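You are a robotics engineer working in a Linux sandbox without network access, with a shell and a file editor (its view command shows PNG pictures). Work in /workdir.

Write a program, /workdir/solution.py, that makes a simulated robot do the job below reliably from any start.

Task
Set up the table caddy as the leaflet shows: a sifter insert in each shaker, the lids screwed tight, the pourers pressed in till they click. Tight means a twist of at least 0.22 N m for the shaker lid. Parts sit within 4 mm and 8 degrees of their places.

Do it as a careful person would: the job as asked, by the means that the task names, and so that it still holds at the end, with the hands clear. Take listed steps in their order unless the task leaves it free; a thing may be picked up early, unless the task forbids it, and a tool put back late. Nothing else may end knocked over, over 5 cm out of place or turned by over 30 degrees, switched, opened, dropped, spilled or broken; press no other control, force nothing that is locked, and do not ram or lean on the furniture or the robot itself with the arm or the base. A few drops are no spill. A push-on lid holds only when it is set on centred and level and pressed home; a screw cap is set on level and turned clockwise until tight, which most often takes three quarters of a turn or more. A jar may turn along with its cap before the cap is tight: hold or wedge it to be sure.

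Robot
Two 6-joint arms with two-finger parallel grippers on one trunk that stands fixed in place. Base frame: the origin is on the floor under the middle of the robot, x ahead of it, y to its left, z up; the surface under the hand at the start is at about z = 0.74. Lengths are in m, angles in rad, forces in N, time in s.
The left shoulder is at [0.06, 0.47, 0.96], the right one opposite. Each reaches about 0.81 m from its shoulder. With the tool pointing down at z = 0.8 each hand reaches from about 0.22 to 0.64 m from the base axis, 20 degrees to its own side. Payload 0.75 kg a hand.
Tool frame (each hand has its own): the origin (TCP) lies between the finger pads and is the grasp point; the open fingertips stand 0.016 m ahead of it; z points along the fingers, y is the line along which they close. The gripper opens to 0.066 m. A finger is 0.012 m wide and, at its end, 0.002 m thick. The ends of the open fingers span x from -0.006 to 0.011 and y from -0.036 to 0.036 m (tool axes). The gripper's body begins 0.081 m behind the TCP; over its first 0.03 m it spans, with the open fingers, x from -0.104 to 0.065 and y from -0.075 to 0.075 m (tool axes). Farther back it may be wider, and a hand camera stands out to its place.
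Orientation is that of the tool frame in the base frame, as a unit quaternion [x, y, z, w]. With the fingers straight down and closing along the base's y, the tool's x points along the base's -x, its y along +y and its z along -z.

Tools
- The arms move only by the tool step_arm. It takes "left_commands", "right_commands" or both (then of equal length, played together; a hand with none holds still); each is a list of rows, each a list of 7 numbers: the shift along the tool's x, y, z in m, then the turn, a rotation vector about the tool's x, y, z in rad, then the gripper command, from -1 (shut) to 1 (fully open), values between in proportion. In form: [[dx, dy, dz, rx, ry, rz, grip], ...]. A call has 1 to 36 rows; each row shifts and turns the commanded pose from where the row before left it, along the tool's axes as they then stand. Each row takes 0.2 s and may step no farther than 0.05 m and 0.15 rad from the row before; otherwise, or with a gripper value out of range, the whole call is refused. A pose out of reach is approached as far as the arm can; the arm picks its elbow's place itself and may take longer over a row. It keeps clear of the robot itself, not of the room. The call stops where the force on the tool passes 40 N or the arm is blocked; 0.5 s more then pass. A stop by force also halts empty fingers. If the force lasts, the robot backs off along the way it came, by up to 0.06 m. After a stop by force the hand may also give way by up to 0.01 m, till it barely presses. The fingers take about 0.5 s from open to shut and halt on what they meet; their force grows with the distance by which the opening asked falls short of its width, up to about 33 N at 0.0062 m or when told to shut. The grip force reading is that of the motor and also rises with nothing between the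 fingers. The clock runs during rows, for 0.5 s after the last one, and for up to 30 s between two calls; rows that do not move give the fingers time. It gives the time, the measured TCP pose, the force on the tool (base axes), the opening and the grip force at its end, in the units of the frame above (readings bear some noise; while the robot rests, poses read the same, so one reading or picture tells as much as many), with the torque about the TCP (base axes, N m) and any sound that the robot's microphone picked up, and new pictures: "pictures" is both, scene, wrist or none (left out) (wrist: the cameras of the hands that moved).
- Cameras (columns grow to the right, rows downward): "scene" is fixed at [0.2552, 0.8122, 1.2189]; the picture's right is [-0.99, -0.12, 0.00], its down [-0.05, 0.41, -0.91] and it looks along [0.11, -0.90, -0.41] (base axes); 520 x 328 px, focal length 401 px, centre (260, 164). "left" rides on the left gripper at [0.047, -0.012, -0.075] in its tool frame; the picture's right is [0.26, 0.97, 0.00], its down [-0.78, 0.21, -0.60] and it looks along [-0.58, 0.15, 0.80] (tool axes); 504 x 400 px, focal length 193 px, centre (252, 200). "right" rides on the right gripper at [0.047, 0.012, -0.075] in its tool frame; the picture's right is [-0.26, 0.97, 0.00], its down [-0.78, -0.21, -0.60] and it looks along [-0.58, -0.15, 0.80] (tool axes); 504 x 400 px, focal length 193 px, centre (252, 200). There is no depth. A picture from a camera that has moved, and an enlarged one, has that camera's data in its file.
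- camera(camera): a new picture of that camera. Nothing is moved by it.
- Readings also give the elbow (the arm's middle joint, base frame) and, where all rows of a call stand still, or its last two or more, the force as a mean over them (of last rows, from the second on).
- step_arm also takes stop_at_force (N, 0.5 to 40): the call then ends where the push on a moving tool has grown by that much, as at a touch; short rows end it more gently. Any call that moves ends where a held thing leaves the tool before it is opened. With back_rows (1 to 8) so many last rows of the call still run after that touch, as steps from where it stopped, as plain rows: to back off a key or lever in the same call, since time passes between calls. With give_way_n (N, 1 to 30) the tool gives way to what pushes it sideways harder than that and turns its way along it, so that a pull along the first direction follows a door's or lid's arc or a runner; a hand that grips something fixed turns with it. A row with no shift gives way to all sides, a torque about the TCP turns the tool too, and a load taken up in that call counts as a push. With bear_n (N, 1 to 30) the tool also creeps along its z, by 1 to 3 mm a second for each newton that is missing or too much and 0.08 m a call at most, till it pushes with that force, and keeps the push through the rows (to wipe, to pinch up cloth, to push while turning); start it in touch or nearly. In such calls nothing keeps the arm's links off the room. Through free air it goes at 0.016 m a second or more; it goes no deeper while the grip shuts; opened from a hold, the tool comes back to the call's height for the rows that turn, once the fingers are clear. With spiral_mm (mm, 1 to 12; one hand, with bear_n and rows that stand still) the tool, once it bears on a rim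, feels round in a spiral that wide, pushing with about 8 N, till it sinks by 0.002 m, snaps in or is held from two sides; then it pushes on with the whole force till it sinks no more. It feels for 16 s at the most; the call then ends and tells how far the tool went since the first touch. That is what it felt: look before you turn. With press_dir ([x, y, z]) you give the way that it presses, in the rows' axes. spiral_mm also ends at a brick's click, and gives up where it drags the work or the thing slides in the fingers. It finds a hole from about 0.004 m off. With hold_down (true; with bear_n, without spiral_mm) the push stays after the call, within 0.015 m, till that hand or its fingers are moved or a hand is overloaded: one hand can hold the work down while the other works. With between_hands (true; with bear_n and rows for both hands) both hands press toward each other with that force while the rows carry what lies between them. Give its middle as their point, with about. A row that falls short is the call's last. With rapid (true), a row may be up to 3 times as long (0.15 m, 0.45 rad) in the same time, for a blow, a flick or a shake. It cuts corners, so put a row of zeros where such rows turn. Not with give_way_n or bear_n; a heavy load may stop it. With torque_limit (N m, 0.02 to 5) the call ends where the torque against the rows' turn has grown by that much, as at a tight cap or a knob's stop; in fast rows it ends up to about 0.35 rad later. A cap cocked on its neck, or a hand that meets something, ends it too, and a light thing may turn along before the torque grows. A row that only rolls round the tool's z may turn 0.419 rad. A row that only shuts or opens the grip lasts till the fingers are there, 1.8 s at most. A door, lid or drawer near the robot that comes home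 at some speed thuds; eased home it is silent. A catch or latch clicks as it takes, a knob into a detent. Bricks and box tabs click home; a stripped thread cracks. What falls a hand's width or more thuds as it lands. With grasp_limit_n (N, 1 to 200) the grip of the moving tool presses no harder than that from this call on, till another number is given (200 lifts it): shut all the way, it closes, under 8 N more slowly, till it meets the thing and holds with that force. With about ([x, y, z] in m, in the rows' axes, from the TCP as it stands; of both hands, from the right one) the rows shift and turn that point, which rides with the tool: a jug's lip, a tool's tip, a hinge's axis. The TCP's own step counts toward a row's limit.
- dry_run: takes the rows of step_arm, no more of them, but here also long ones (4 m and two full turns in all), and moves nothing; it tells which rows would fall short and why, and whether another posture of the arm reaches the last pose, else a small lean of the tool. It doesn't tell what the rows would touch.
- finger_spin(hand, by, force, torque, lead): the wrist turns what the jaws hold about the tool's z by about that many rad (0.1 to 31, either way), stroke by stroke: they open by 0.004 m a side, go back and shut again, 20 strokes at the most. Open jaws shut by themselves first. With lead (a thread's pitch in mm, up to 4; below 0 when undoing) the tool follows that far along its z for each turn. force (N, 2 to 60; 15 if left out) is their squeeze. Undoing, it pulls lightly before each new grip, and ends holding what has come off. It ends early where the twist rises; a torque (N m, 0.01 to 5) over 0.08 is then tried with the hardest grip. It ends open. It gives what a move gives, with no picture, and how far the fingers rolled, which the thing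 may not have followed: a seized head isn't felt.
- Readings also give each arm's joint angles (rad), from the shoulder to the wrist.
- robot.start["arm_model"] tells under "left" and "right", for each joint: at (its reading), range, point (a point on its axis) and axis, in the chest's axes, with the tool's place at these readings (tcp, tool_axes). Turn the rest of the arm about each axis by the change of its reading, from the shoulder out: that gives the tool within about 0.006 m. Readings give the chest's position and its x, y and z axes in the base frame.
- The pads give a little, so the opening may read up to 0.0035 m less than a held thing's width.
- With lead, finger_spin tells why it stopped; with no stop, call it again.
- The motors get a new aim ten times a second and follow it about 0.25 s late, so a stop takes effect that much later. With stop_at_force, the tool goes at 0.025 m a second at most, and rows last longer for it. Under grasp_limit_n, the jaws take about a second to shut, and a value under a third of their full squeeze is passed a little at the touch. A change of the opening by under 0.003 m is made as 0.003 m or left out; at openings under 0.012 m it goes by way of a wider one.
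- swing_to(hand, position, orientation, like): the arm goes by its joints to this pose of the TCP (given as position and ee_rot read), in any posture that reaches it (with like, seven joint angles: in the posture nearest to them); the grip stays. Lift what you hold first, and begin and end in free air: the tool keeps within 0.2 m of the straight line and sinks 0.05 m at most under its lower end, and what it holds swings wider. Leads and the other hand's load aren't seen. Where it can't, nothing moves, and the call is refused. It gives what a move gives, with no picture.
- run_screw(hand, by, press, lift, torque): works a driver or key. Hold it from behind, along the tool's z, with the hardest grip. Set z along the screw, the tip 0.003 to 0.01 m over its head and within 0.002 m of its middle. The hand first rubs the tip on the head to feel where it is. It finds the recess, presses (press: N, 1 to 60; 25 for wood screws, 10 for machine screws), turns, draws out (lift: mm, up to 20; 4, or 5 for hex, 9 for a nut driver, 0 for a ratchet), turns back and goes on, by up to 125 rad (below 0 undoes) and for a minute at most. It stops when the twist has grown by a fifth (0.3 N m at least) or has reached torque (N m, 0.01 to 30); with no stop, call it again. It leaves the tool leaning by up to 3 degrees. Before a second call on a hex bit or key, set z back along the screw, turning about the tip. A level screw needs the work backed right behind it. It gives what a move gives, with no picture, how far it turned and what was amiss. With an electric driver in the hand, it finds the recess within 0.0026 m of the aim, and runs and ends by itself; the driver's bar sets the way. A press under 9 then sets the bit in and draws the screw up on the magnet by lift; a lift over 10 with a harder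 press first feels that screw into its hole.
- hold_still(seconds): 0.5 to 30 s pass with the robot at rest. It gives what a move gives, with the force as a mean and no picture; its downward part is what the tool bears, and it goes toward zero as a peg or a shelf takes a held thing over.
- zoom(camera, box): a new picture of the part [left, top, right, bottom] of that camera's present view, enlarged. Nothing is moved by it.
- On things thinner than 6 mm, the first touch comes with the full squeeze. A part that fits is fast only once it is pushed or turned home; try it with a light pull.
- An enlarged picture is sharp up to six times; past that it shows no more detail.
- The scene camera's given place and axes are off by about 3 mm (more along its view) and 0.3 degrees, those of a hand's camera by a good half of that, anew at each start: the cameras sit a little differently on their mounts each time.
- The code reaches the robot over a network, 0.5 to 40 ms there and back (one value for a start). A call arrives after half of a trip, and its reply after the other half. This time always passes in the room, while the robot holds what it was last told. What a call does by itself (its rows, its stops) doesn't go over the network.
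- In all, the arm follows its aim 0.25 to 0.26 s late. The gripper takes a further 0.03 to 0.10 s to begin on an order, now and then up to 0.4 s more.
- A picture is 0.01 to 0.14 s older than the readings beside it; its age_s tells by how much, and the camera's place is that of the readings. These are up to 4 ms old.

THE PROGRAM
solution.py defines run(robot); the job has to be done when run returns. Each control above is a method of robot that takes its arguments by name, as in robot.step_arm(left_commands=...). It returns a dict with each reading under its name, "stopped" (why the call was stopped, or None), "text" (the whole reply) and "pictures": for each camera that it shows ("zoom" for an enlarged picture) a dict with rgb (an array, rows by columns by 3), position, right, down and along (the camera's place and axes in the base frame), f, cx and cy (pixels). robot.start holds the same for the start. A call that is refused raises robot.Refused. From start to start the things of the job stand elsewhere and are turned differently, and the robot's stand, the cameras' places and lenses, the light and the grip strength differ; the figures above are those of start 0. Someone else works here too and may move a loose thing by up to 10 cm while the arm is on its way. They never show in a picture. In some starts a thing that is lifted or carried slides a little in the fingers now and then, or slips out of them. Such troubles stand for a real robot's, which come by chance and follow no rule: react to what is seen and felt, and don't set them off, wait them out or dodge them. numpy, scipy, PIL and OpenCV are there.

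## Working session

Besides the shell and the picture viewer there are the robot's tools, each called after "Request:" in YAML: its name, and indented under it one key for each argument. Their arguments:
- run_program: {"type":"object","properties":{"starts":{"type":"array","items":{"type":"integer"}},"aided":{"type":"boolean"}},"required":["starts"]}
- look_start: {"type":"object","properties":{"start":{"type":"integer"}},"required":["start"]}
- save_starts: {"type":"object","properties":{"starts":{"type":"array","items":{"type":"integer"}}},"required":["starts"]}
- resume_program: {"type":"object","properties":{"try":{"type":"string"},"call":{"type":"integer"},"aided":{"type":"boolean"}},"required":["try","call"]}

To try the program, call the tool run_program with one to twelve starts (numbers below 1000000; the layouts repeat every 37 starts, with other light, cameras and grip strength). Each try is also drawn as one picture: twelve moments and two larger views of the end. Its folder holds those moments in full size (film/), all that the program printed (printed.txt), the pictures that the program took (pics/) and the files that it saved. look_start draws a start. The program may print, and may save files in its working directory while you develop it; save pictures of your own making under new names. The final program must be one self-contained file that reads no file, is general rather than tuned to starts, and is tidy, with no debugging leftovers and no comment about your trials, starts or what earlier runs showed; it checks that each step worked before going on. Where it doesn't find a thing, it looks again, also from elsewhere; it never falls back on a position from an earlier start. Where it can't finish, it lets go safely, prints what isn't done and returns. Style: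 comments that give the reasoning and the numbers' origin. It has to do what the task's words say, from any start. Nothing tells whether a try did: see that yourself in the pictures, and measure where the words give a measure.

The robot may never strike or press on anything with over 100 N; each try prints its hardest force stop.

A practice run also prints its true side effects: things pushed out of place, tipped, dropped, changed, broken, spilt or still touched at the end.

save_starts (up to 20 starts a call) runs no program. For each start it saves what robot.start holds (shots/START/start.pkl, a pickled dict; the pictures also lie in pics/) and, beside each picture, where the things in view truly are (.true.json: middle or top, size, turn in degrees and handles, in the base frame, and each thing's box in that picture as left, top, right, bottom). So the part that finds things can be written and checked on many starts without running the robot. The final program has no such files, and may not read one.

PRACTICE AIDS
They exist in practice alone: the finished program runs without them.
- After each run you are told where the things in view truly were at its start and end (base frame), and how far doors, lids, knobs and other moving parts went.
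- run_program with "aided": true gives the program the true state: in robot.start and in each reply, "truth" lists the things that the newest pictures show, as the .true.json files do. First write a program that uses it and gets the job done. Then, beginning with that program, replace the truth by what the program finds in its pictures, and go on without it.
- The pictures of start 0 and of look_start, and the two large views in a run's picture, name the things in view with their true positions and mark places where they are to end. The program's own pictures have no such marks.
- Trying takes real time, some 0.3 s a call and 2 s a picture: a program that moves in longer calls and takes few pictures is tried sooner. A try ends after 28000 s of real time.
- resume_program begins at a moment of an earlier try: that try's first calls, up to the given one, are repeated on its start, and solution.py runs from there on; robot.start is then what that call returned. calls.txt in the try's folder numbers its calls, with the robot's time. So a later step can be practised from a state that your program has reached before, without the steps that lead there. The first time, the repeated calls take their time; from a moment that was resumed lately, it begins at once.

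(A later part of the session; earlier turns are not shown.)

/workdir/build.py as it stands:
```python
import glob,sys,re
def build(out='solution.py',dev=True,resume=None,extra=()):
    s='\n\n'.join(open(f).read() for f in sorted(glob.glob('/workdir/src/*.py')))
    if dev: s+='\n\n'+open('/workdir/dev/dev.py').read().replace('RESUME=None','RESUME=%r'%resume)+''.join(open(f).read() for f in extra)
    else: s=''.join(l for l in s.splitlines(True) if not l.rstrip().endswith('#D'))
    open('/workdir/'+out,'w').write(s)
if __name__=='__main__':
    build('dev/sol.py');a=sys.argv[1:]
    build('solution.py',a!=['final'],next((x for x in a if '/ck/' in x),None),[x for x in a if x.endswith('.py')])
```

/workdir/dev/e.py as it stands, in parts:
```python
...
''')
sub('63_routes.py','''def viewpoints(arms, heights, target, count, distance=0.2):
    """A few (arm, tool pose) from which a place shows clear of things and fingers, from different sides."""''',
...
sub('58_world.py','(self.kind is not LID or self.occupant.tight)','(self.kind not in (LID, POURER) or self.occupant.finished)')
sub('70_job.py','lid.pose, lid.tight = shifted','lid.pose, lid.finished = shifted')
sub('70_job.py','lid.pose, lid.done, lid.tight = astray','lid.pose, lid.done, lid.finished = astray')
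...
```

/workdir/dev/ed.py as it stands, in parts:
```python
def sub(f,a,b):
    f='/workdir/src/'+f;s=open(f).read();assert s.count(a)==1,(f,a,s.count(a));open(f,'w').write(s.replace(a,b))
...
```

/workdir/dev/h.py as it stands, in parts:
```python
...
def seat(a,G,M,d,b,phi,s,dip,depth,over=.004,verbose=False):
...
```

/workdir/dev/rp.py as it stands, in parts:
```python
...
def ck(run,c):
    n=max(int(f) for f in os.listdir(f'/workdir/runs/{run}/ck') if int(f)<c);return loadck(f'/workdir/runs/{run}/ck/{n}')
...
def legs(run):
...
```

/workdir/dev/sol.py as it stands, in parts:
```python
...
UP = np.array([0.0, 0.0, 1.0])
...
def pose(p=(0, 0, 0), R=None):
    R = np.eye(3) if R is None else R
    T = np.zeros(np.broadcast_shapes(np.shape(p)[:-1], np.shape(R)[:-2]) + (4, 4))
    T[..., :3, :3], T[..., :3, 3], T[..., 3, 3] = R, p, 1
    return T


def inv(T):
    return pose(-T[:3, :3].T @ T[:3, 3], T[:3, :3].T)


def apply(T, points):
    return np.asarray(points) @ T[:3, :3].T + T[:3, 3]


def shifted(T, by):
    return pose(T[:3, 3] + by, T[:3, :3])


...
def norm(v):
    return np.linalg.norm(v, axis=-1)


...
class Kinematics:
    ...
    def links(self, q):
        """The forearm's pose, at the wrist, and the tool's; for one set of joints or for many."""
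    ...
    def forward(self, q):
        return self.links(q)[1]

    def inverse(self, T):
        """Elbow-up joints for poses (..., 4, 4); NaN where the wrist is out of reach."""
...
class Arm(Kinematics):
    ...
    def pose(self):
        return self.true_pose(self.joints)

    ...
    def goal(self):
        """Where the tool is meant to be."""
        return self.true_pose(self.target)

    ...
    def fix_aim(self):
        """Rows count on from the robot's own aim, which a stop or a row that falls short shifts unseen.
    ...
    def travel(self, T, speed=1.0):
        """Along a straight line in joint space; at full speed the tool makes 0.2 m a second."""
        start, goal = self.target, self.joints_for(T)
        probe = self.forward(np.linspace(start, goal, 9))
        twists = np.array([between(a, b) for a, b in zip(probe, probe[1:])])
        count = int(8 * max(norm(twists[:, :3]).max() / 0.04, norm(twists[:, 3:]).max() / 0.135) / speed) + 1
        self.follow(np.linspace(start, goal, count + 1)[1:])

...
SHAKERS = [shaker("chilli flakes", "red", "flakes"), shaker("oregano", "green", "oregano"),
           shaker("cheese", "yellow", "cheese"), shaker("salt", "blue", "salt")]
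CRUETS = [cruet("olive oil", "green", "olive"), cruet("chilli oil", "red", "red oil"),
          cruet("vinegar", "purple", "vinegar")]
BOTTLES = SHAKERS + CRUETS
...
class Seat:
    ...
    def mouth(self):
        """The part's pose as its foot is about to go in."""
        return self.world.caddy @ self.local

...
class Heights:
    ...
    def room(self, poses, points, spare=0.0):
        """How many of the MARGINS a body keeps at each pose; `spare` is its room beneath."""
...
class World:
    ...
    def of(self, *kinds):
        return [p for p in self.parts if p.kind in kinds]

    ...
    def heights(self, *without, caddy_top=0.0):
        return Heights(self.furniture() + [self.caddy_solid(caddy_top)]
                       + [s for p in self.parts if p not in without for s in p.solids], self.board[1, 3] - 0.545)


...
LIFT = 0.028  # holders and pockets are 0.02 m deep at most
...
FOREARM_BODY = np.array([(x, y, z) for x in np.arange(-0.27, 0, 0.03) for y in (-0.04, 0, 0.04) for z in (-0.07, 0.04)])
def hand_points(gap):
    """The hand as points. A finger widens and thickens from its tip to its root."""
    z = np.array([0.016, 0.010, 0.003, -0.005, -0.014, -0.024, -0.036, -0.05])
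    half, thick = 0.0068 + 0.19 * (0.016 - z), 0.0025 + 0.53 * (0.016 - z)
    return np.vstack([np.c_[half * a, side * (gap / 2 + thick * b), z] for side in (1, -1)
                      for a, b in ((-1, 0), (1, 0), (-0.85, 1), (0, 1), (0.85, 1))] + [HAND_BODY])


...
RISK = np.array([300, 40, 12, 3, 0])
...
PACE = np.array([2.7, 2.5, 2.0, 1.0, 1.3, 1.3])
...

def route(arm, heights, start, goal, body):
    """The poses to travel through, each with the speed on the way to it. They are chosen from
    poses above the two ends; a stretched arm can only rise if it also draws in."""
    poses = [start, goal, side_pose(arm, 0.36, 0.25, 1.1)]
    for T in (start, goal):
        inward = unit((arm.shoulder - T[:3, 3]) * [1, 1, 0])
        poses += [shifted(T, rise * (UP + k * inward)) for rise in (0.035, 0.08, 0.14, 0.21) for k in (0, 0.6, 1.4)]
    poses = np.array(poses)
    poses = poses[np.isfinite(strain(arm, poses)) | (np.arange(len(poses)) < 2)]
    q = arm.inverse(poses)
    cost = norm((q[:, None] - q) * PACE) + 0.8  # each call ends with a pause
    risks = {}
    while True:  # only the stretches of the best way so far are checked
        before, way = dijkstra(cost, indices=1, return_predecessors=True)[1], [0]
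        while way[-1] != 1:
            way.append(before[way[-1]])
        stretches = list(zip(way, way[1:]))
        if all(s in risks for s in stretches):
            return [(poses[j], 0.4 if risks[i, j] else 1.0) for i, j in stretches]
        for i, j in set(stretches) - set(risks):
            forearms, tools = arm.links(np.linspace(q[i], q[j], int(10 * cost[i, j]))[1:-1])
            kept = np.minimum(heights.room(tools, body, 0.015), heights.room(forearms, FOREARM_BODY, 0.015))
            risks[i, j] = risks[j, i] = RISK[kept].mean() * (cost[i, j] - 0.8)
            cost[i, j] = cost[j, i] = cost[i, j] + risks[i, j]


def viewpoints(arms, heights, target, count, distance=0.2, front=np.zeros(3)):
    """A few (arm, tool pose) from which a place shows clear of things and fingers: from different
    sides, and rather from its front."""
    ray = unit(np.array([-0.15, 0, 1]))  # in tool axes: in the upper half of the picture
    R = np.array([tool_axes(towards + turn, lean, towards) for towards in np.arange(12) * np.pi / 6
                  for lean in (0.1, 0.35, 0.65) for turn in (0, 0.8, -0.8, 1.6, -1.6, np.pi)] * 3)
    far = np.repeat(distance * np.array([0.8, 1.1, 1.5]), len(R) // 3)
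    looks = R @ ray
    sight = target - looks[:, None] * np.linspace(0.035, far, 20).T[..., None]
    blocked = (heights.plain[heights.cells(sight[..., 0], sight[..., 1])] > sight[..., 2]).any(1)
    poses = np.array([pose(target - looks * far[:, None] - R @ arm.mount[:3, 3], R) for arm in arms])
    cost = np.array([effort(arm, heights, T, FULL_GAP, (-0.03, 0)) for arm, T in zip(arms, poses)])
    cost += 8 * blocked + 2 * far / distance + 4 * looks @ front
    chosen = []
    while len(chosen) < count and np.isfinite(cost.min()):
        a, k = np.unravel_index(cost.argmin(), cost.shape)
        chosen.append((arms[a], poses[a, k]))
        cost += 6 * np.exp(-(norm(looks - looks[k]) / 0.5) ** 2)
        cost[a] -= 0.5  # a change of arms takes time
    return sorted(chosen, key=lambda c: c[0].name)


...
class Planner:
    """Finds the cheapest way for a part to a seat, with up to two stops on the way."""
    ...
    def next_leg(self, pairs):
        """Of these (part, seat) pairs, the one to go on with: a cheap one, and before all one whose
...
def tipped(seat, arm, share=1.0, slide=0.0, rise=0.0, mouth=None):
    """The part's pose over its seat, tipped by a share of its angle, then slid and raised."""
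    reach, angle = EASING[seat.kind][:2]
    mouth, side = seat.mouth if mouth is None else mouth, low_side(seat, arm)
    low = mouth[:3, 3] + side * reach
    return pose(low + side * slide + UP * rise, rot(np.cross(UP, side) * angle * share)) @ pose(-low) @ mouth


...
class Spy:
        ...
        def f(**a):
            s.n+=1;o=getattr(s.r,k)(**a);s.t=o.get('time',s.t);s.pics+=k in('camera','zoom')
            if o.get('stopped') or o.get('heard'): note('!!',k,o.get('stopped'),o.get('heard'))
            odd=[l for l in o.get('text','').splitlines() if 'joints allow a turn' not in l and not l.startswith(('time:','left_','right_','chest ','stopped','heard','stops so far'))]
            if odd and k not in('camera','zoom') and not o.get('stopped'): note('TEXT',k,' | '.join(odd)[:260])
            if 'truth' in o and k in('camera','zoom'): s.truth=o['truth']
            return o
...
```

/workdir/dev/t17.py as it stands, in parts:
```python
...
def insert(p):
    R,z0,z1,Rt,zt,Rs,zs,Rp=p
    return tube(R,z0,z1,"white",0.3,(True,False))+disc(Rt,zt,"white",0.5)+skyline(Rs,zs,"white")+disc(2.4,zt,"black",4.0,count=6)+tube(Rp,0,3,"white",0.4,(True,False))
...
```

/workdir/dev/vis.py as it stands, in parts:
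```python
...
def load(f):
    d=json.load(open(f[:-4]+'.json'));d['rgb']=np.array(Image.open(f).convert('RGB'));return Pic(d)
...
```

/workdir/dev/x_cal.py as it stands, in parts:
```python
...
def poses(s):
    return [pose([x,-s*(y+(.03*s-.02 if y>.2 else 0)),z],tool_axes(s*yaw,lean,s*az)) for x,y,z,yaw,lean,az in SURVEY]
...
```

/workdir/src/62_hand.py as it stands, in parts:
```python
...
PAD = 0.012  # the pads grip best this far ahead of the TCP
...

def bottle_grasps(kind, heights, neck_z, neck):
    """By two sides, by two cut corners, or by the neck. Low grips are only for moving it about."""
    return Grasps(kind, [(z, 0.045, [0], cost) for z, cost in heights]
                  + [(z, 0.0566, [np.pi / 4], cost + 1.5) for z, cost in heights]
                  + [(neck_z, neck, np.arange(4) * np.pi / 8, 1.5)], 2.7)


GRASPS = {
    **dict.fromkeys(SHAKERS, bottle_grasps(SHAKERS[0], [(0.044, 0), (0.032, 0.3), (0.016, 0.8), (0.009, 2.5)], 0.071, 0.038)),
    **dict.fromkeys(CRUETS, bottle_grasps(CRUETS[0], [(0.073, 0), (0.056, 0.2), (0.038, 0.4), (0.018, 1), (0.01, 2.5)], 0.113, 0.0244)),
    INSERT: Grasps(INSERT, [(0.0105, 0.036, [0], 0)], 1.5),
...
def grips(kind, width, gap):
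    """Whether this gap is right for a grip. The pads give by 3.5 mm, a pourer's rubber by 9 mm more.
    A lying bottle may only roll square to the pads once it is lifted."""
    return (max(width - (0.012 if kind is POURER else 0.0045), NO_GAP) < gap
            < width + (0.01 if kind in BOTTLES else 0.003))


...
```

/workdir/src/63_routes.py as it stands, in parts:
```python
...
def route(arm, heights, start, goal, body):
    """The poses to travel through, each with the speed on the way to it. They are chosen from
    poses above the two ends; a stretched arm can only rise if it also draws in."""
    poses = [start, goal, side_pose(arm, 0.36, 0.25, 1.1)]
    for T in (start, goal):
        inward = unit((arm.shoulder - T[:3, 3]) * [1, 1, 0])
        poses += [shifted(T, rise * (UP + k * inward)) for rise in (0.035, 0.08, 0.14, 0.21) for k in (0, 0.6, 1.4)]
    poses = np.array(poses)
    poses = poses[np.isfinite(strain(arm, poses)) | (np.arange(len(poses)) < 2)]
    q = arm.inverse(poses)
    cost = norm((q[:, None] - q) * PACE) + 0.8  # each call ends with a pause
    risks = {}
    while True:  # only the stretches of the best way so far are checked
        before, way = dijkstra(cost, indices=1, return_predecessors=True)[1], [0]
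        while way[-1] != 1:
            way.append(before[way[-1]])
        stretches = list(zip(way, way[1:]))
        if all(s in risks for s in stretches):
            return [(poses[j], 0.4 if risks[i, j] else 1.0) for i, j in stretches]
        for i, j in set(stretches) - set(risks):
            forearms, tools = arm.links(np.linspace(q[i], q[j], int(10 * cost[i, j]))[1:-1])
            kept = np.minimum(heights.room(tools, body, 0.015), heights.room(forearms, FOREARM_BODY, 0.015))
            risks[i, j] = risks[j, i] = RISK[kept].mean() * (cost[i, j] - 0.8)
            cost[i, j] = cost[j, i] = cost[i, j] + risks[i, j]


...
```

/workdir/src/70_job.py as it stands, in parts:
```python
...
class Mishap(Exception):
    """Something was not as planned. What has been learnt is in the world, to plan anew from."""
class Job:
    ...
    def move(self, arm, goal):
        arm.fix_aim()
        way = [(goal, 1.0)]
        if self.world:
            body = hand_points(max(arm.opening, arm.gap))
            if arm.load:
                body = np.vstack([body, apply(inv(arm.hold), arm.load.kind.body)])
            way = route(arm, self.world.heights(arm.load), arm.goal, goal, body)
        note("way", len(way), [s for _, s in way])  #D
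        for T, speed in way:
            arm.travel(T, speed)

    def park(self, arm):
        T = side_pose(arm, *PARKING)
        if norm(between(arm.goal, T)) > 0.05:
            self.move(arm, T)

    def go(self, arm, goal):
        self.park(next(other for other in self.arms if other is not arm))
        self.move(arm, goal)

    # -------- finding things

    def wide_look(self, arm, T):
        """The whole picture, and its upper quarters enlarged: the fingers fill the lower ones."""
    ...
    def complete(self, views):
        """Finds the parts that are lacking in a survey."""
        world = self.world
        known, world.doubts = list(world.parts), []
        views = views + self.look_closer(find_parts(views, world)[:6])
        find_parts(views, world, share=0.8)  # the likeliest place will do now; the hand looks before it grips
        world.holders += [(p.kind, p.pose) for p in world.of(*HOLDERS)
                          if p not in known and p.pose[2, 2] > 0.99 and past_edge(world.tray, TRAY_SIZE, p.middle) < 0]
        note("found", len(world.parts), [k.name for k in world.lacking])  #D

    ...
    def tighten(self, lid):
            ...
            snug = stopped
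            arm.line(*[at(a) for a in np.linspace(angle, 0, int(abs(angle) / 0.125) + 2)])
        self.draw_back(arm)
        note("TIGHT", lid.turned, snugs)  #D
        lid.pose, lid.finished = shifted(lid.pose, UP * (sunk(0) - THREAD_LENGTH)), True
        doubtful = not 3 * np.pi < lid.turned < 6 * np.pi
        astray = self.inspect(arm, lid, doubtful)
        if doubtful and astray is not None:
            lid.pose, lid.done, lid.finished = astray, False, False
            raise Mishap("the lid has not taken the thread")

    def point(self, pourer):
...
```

```bash
cd /workdir; cat > /tmp/e1.py <<'EOF'
import sys; sys.path.insert(0,'/workdir/dev')
from ed import *
sub('70_job.py','''        arm.fix_aim()
        way = [(goal, 1.0)]
''','''        arm.fix_aim()
        self.feel_hold(arm)
        way = [(goal, 1.0)]
''')
sub('70_job.py','''            arm.travel(T, speed)

''','''            arm.travel(T, speed)
            self.feel_hold(arm)

    def feel_hold(self, arm):
        """A bottle that slides down between the pads is caught by its neck, and then hangs lower."""
        kind = arm.load and arm.load.kind
        if kind in BOTTLES and not grips(kind, arm.width, arm.gap):
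            z, neck = NECKS[kind]
            if grips(None, neck, arm.gap):
                arm.hold = shifted(arm.hold, UP * (z - apply(arm.hold, UP * PAD)[2]))
            arm.width = arm.gap + 0.001
            raise Mishap(f"the {kind.name} has slid in the fingers")

''')
sub('62_hand.py','''def bottle_grasps(kind, heights, neck_z, neck):
    """By two sides, by two cut corners, or by the neck. Low grips are only for moving it about."""
''','''NECKS = {**dict.fromkeys(SHAKERS, (0.071, 0.038)), **dict.fromkeys(CRUETS, (0.113, 0.0244))}  # height and width


def bottle_grasps(kind, heights):
    """By two sides, by two cut corners, or by the neck. Low grips are only for moving it about."""
    neck_z, neck = NECKS[kind]
''')
sub('62_hand.py',"(0.009, 2.5)], 0.071, 0.038))","(0.009, 2.5)]))")
sub('62_hand.py',"(0.01, 2.5)], 0.113, 0.0244))","(0.01, 2.5)]))")
sub('63_routes.py','''    poses above the two ends; a stretched arm can only rise if it also draws in."""''',
'''    poses above the two ends; a stretched arm can only rise if it also draws in. A load is
    carried low, so that it does not fall far if it slips."""''')
sub('63_routes.py','''    risks = {}
''','''    cost += 6 * bool(arm.load) * np.maximum(poses[:, None, 2, 3], poses[:, 2, 3]).clip(poses[:2, 2, 3].max()) - 6 * bool(arm.load) * poses[:2, 2, 3].max()
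    risks = {}
''')
EOF
echo skip; sed -n 1,40p src/63_routes.py | head -5; cat dev/ed.py; cat dev/viz.py | head -30; cat dev/dev.py
```

```text
skip
# ---------------------------------------------------------------- ways through the air
# What a second of travel costs beyond itself while it keeps none, one, ... or all of the MARGINS.
RISK = np.array([300, 40, 12, 3, 0])
# A joint's change counts as this many seconds for each rad, at the speed of Arm.travel.
PACE = np.array([2.7, 2.5, 2.0, 1.0, 1.3, 1.3])
def sub(f,a,b):
    f='/workdir/src/'+f;s=open(f).read();assert s.count(a)==1,(f,a,s.count(a));open(f,'w').write(s.replace(a,b))
def cut(f,a,b,new):
    "replace from a up to (not including) b; b=None: to the end"
    f='/workdir/src/'+f;s=open(f).read();assert s.count(a)==1,(f,a,s.count(a));i=s.index(a);j=len(s) if b is None else s.index(b,i+1);open(f,'w').write(s[:i]+new+s[j:])
from ds import *
def crop(v,p,r,n=180,shape=None,T=None,col=(255,0,255)):
    uv=v.project(p);k=n/2/(r/v.pixel_size(p))
    M=np.array([[k,0,n/2-k*uv[0]],[0,k,n/2-k*uv[1]]]);im=cv2.warpAffine(v.rgb,M,(n,n),flags=cv2.INTER_CUBIC)
    if shape is not None:
        w=shape.showing(apply(inv(T),v.eye)[None])[0]>.2
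        A,B=(v.project(apply(T,shape.points[w]+s*shape.along[w]))*k+M[:,2] for s in(-.0012,.0012))
        for a,b in zip(A,B): cv2.line(im,tuple(np.clip(a*8,-9e3,9e3).astype(int)),tuple(np.clip(b*8,-9e3,9e3).astype(int)),col,1,cv2.LINE_AA,3)
    return im
def best(V,p,n=8):
    near=[v for v,g in zip(V,sharpest(V,p[None],n)) if g[0]];near.sort(key=lambda v:norm(p-v.eye)/v.f);return near
KN={k.name:k for k in WANTED}
import pickle,os,sys,io,time,traceback,warnings
warnings.simplefilter('ignore');cv2.setNumThreads(1)
DEG=np.array([1e3]*3+[57.3]*3)
class Spy:
    def __init__(s,r,n=0): s.r,s.n,s.start,s.Refused,s.t,s.pics=r,n,r.start,r.Refused,0,0
    def __getattr__(s,k):
        def f(**a):
            s.n+=1;o=getattr(s.r,k)(**a);s.t=o.get('time',s.t);s.pics+=k in('camera','zoom')
            if o.get('stopped') or o.get('heard'): note('!!',k,o.get('stopped'),o.get('heard'))
            odd=[l for l in o.get('text','').splitlines() if 'joints allow a turn' not in l and not l.startswith(('time:','left_','right_','chest ','stopped','heard','stops so far'))]
            if odd and k not in('camera','zoom') and not o.get('stopped'): note('TEXT',k,' | '.join(odd)[:260])
            if 'truth' in o and k in('camera','zoom'): s.truth=o['truth']
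            return o
        return f
def fmt(x):
    if isinstance(x,np.ndarray): return '['+' '.join(('%.3f' if abs(x).max()<1 and len(x)==3 else '%.1f')%v for v in x)+']'
    return '%.4g'%x if isinstance(x,(float,np.floating)) else str(x)
def note(*a):
    if SPY: open('log.txt','a').write('%d %.0f '%(SPY.n,SPY.t)+' '.join(map(fmt,a))+'\n')
SPY=None
class Pk(pickle.Pickler):
    def persistent_id(s,o): return o.name if isinstance(o,Kind) else 'robot' if isinstance(o,Spy) else ('cls',o.__name__) if isinstance(o,type) and o.__name__ in('Job','Arm','World','Part','Seat') else None
class Up(pickle.Unpickler):
    def persistent_load(s,i): return SPY if i=='robot' else globals()[i[1]] if isinstance(i,tuple) else next(k for k in WANTED if k.name==i)
def checkpoint(job):
    if SPY:
        os.makedirs('ck',exist_ok=True);Pk(open('ck/%d'%SPY.n,'wb')).dump(job);note('ck cpu %.0f'%time.process_time())
def loadck(f): return Up(open(f,'rb')).load()
RESUME=None
def run(robot):
    global SPY
    SPY=Spy(robot)
    try:
        if RESUME: SPY.n=int(RESUME.split('/')[-1]);job=loadck('/workdir/runs/'+RESUME)
        else: job=Job(SPY)
        job.work()
    except Exception as e: print('EXC',repr(e),[(f.name,f.lineno) for f in traceback.extract_tb(e.__traceback__)][1:][-5:]);note('EXC',traceback.format_exc())
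    print('t %.0f cpu %.0f'%(SPY.t,time.process_time()),sum('TROUBLE' in l for l in open('log.txt')),'troubles')
```

```bash
cd /workdir; python3 - <<'EOF'
s=open('/tmp/e1.py').read()
i=s.index("sub('63_routes.py','''    risks = {}")
s=s[:i]+'''
cut('63_routes.py','    cost = norm((q[:, None] - q) * PACE)','\\n\\ndef viewpoints',"""    seconds, above = norm((q[:, None] - q) * PACE), np.maximum(poses[:, 2, 3] - poses[:2, 2, 3].max(), 0)
    cost = seconds + 0.8 + 4 * bool(arm.load) * (above[:, None] + above)  # each call ends with a pause
    risks = {}
    while True:  # only the stretches of the best way so far are checked
        before, way = dijkstra(cost, indices=1, return_predecessors=True)[1], [0]
        while way[-1] != 1:
            way.append(before[way[-1]])
        stretches = list(zip(way, way[1:]))
        if all(s in risks for s in stretches):
            return [(poses[j], 0.4 if risks[i, j] else 1.0) for i, j in stretches]
        for i, j in set(stretches) - set(risks):
            forearms, tools = arm.links(np.linspace(q[i], q[j], int(10 * seconds[i, j]) + 8)[1:-1])
            kept = np.minimum(heights.room(tools, body, 0.015), heights.room(forearms, FOREARM_BODY, 0.015))
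            risks[i, j] = risks[j, i] = RISK[kept].mean() * seconds[i, j]
            cost[i, j] = cost[j, i] = cost[i, j] + risks[i, j]
""")
'''
exec(s)
EOF
cp dev/sol.py /tmp/sol_old.py; python3 build.py; cat > dev/t90.py <<'EOF'
from rp import *
import importlib.util,glob
old={};src=open('/tmp/sol_old.py').read();i=src.index('def route(');j=src.index('def viewpoints');old=dict(vars(sol));exec(src[i:j],old)
out=[]
for run in ['047_start159','047_start163']:
  for L in legs(run):
    job=ck(run,L['c']+1);w=job.world
    seats=next((ss for ss in w.steps if not all(s.finished for s in ss)),None)
    if not seats: continue
    empty=[s for s in seats if not s.filled]
    leg=Planner(w,job.arms).next_leg([(p,s) for s in empty for p in w.of(s.kind) if not p.done])
    if not leg: continue
    arm=leg.arm;arm.load=leg.part;arm.hold=leg.hold
    a=shifted(leg.part.pose@leg.hold,UP*LIFT);b=(tipped(leg.seat,arm,rise=.022,mouth=leg.seat.mouth@inv(leg.seat.pose)@leg.goal) if leg.seat else shifted(leg.goal,UP*.025))@leg.hold
    body=np.vstack([hand_points(leg.width),apply(inv(arm.hold),arm.load.kind.body)]);H=w.heights(arm.load)
    r=[[(round(T[2,3],2),s) for T,s in f(arm,H,a,b,body)] for f in (old['route'],route)]
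    print(leg.part.kind.name,round(a[2,3],2),*[' '.join('%.2f%s'%(z,'s'*(s<1)) for z,s in x)+' |' for x in r],flush=True)
EOF
cd dev; export OMP_NUM_THREADS=1 OPENBLAS_NUM_THREADS=1; time python3 t90.py
```

```text
chilli flakes 0.84 0.92 0.94 0.86 | 0.92 0.94 0.86 |
cheese 0.84 0.98 0.86 | 0.92 0.90s 0.86 |
oregano 0.87 0.95 0.97 0.89 | 0.95 0.97 0.89 |
salt 0.86 1.03 0.89 | 1.03 0.89 |
insert 0.81 0.84 0.89s | 0.84 0.89s |
insert 0.81 0.92 0.89 | 0.92 0.89 |
insert 0.81 0.92 0.89 | 0.92 0.89 |
insert 0.8 1.10s 0.89 | 1.10s 0.89 |
lid 0.8 0.93s 0.89 | 0.88 0.89 |
lid 0.8 0.93 0.89 | 0.93 0.89 |
lid 0.8 0.93 0.89 | 0.84 0.89 |
lid 0.8 1.03 0.89 | 1.03 0.89 |
toothpicks 0.8 0.88s 1.10 0.81 | 0.88s 0.95s 0.81s |
toothpicks 0.81 0.99 0.85 | 0.99 0.85 |
card 0.87 0.90s | 0.90s |
chilli oil 0.87 0.89s | 0.89s |
vinegar 0.87 0.95 0.89s | 0.95 0.89s |
olive oil 0.87 0.89 | 0.89 |
pourer 0.82 0.90 0.94 | 0.90 0.94 |
pourer 0.82 0.90 0.94 | 0.90 0.94 |
pourer 0.82 0.96 0.94 | 0.96 0.94 |
chilli flakes 0.84 0.98 0.86s | 0.92 0.86 |
oregano 0.84 1.00s 0.86 | 0.87 0.94 0.86 |
cheese 0.84 0.92 0.94 0.86 | 0.92 0.94 0.86 |
salt 0.87 1.03 0.89 | 1.03 0.89 |
insert 0.81 0.92 0.89 | 0.89 0.89 |
insert 0.81 0.95 0.89 | 0.89 0.89 |
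insert 0.81 0.97 0.89 | 0.97 0.89 |
insert 0.81 1.10 0.89 | 0.95 0.89s |
lid 0.81 0.89 0.89 | 0.89 0.89 |
lid 0.81 0.97 0.89 | 0.93s 0.89 |
lid 0.8 0.93 0.89 | 0.93 0.89 |
lid 0.8 1.10s 0.89 | 1.10s 0.89 |
toothpicks 0.83 0.97 0.93 0.85s | 0.97 0.85s |
card 0.87 0.97 0.89 | 0.93 0.89s |
vinegar 0.87 0.95 0.97s 0.89 | 0.95 0.97s 0.89 |
chilli oil 0.91 1.05 1.07 0.93 | 0.99 1.07s 0.93 |
olive oil 0.8 1.01s 0.89 0.81s | 1.01s 0.89 0.81s |
olive oil 0.81 0.95 0.97 0.89 | 0.95 0.97 0.89 |
pourer 0.82 0.96 0.94 | 0.96 0.94 |
pourer 0.93 0.98 0.94 | 0.97 0.94 |
pourer 0.82 0.90 0.94 | 0.90 0.94 |
pourer 0.82 0.90 0.94 | 0.90 0.94 |
real	0m22.357s
user	0m20.626s
sys	0m0.844s
```

```bash
cd /workdir; python3 - <<'EOF'
import sys; sys.path.insert(0,'/workdir/dev')
from ed import *
sub('63_routes.py','''    poses = np.array(poses)
    poses = poses[np.isfinite(strain''','''    half = arm.forward((arm.inverse(start) + arm.inverse(goal)) / 2)
    poses += [shifted(half, UP * (max(start[2, 3], goal[2, 3]) + rise - half[2, 3])) for rise in (0.03, 0.08, 0.14)]
    poses = np.array(poses)
    poses = poses[np.isfinite(strain''')
sub('63_routes.py','4 * bool(arm.load)','2.5 * bool(arm.load)')
sub('63_routes.py','''poses above the two ends; a stretched arm can only rise if it also draws in. A load is
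    carried low, so that it does not fall far if it slips."""''','''poses above the two ends and the middle; a stretched arm can only rise if it also draws in.
    A load is carried low, so that it does not fall far if it slips."""''')
EOF
python3 build.py; cd dev; export OMP_NUM_THREADS=1 OPENBLAS_NUM_THREADS=1; time python3 t90.py
```

```text
chilli flakes 0.84 0.92 0.94 0.86 | 0.92 0.94 0.86 |
cheese 0.84 0.98 0.86 | 1.00s 0.86 |
oregano 0.87 0.95 0.97 0.89 | 0.97 0.92 0.89 |
salt 0.86 1.03 0.89 | 1.03 0.89 |
insert 0.81 0.84 0.89s | 0.84 0.89s |
insert 0.81 0.92 0.89 | 0.92 0.89 |
insert 0.81 0.92 0.89 | 0.92 0.89 |
insert 0.8 1.10s 0.89 | 1.10s 0.89 |
lid 0.8 0.93s 0.89 | 0.92 0.89 |
lid 0.8 0.93 0.89 | 0.92 0.89 |
lid 0.8 0.93 0.89 | 0.84 0.89 |
lid 0.8 1.03 0.89 | 0.92 0.89 |
toothpicks 0.8 0.88s 1.10 0.81 | 0.88s 0.95s 0.81s |
toothpicks 0.81 0.99 0.85 | 0.88 0.85 |
card 0.87 0.90s | 0.90s |
chilli oil 0.87 0.89s | 0.89s |
vinegar 0.87 0.95 0.89s | 0.95 0.89s |
olive oil 0.87 0.89 | 0.89 |
pourer 0.82 0.90 0.94 | 0.90 0.94 |
pourer 0.82 0.90 0.94 | 0.90 0.94 |
pourer 0.82 0.96 0.94 | 0.97 0.94 |
chilli flakes 0.84 0.98 0.86s | 0.98 0.86s |
oregano 0.84 1.00s 0.86 | 1.00s 0.86 |
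cheese 0.84 0.92 0.94 0.86 | 0.94 0.94 0.86 |
salt 0.87 1.03 0.89 | 1.03 0.89 |
insert 0.81 0.92 0.89 | 0.92 0.89 |
insert 0.81 0.95 0.89 | 0.92 0.89 |
insert 0.81 0.97 0.89 | 0.92 0.89 |
insert 0.81 1.10 0.89 | 1.10 0.89 |
lid 0.81 0.89 0.89 | 0.92 0.89 |
lid 0.81 0.97 0.89 | 0.92 0.89 |
lid 0.8 0.93 0.89 | 0.92 0.89 |
lid 0.8 1.10s 0.89 | 1.10s 0.89 |
toothpicks 0.83 0.97 0.93 0.85s | 0.97 0.93 0.85s |
card 0.87 0.97 0.89 | 0.93 0.89s |
vinegar 0.87 0.95 0.97s 0.89 | 0.95 0.97s 0.89 |
chilli oil 0.91 1.05 1.07 0.93 | 0.99 1.07s 0.93 |
olive oil 0.8 1.01s 0.89 0.81s | 1.01s 0.89 0.81s |
olive oil 0.81 0.95 0.97 0.89 | 0.95 0.97 0.89 |
pourer 0.82 0.96 0.94 | 0.96 0.94 |
pourer 0.93 0.98 0.94 | 0.97 0.94 |
pourer 0.82 0.90 0.94 | 0.90 0.94 |
pourer 0.82 0.90 0.94 | 0.90 0.94 |
real	0m22.746s
user	0m21.267s
sys	0m0.795s
```

```bash
cd /workdir; python3 - <<'EOF'
import sys; sys.path.insert(0,'/workdir/dev')
from ed import *
sub('70_job.py','''            lid.pose, lid.done, lid.finished = astray, False, False
''','''            lid.pose, lid.done, lid.finished = astray, False, False
            lid.seat.failed.append(lid.pose @ holds[0])
''')
sub('70_job.py','''        world = self.world
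        loose = [s.occupant''','''        world, seats = self.world, [s for s in seats if len(s.failed) < 4]  # more tries would only do harm
        loose = [s.occupant''')
EOF
python3 build.py; python3 -c "import solution"
```

```text
(no output)
```

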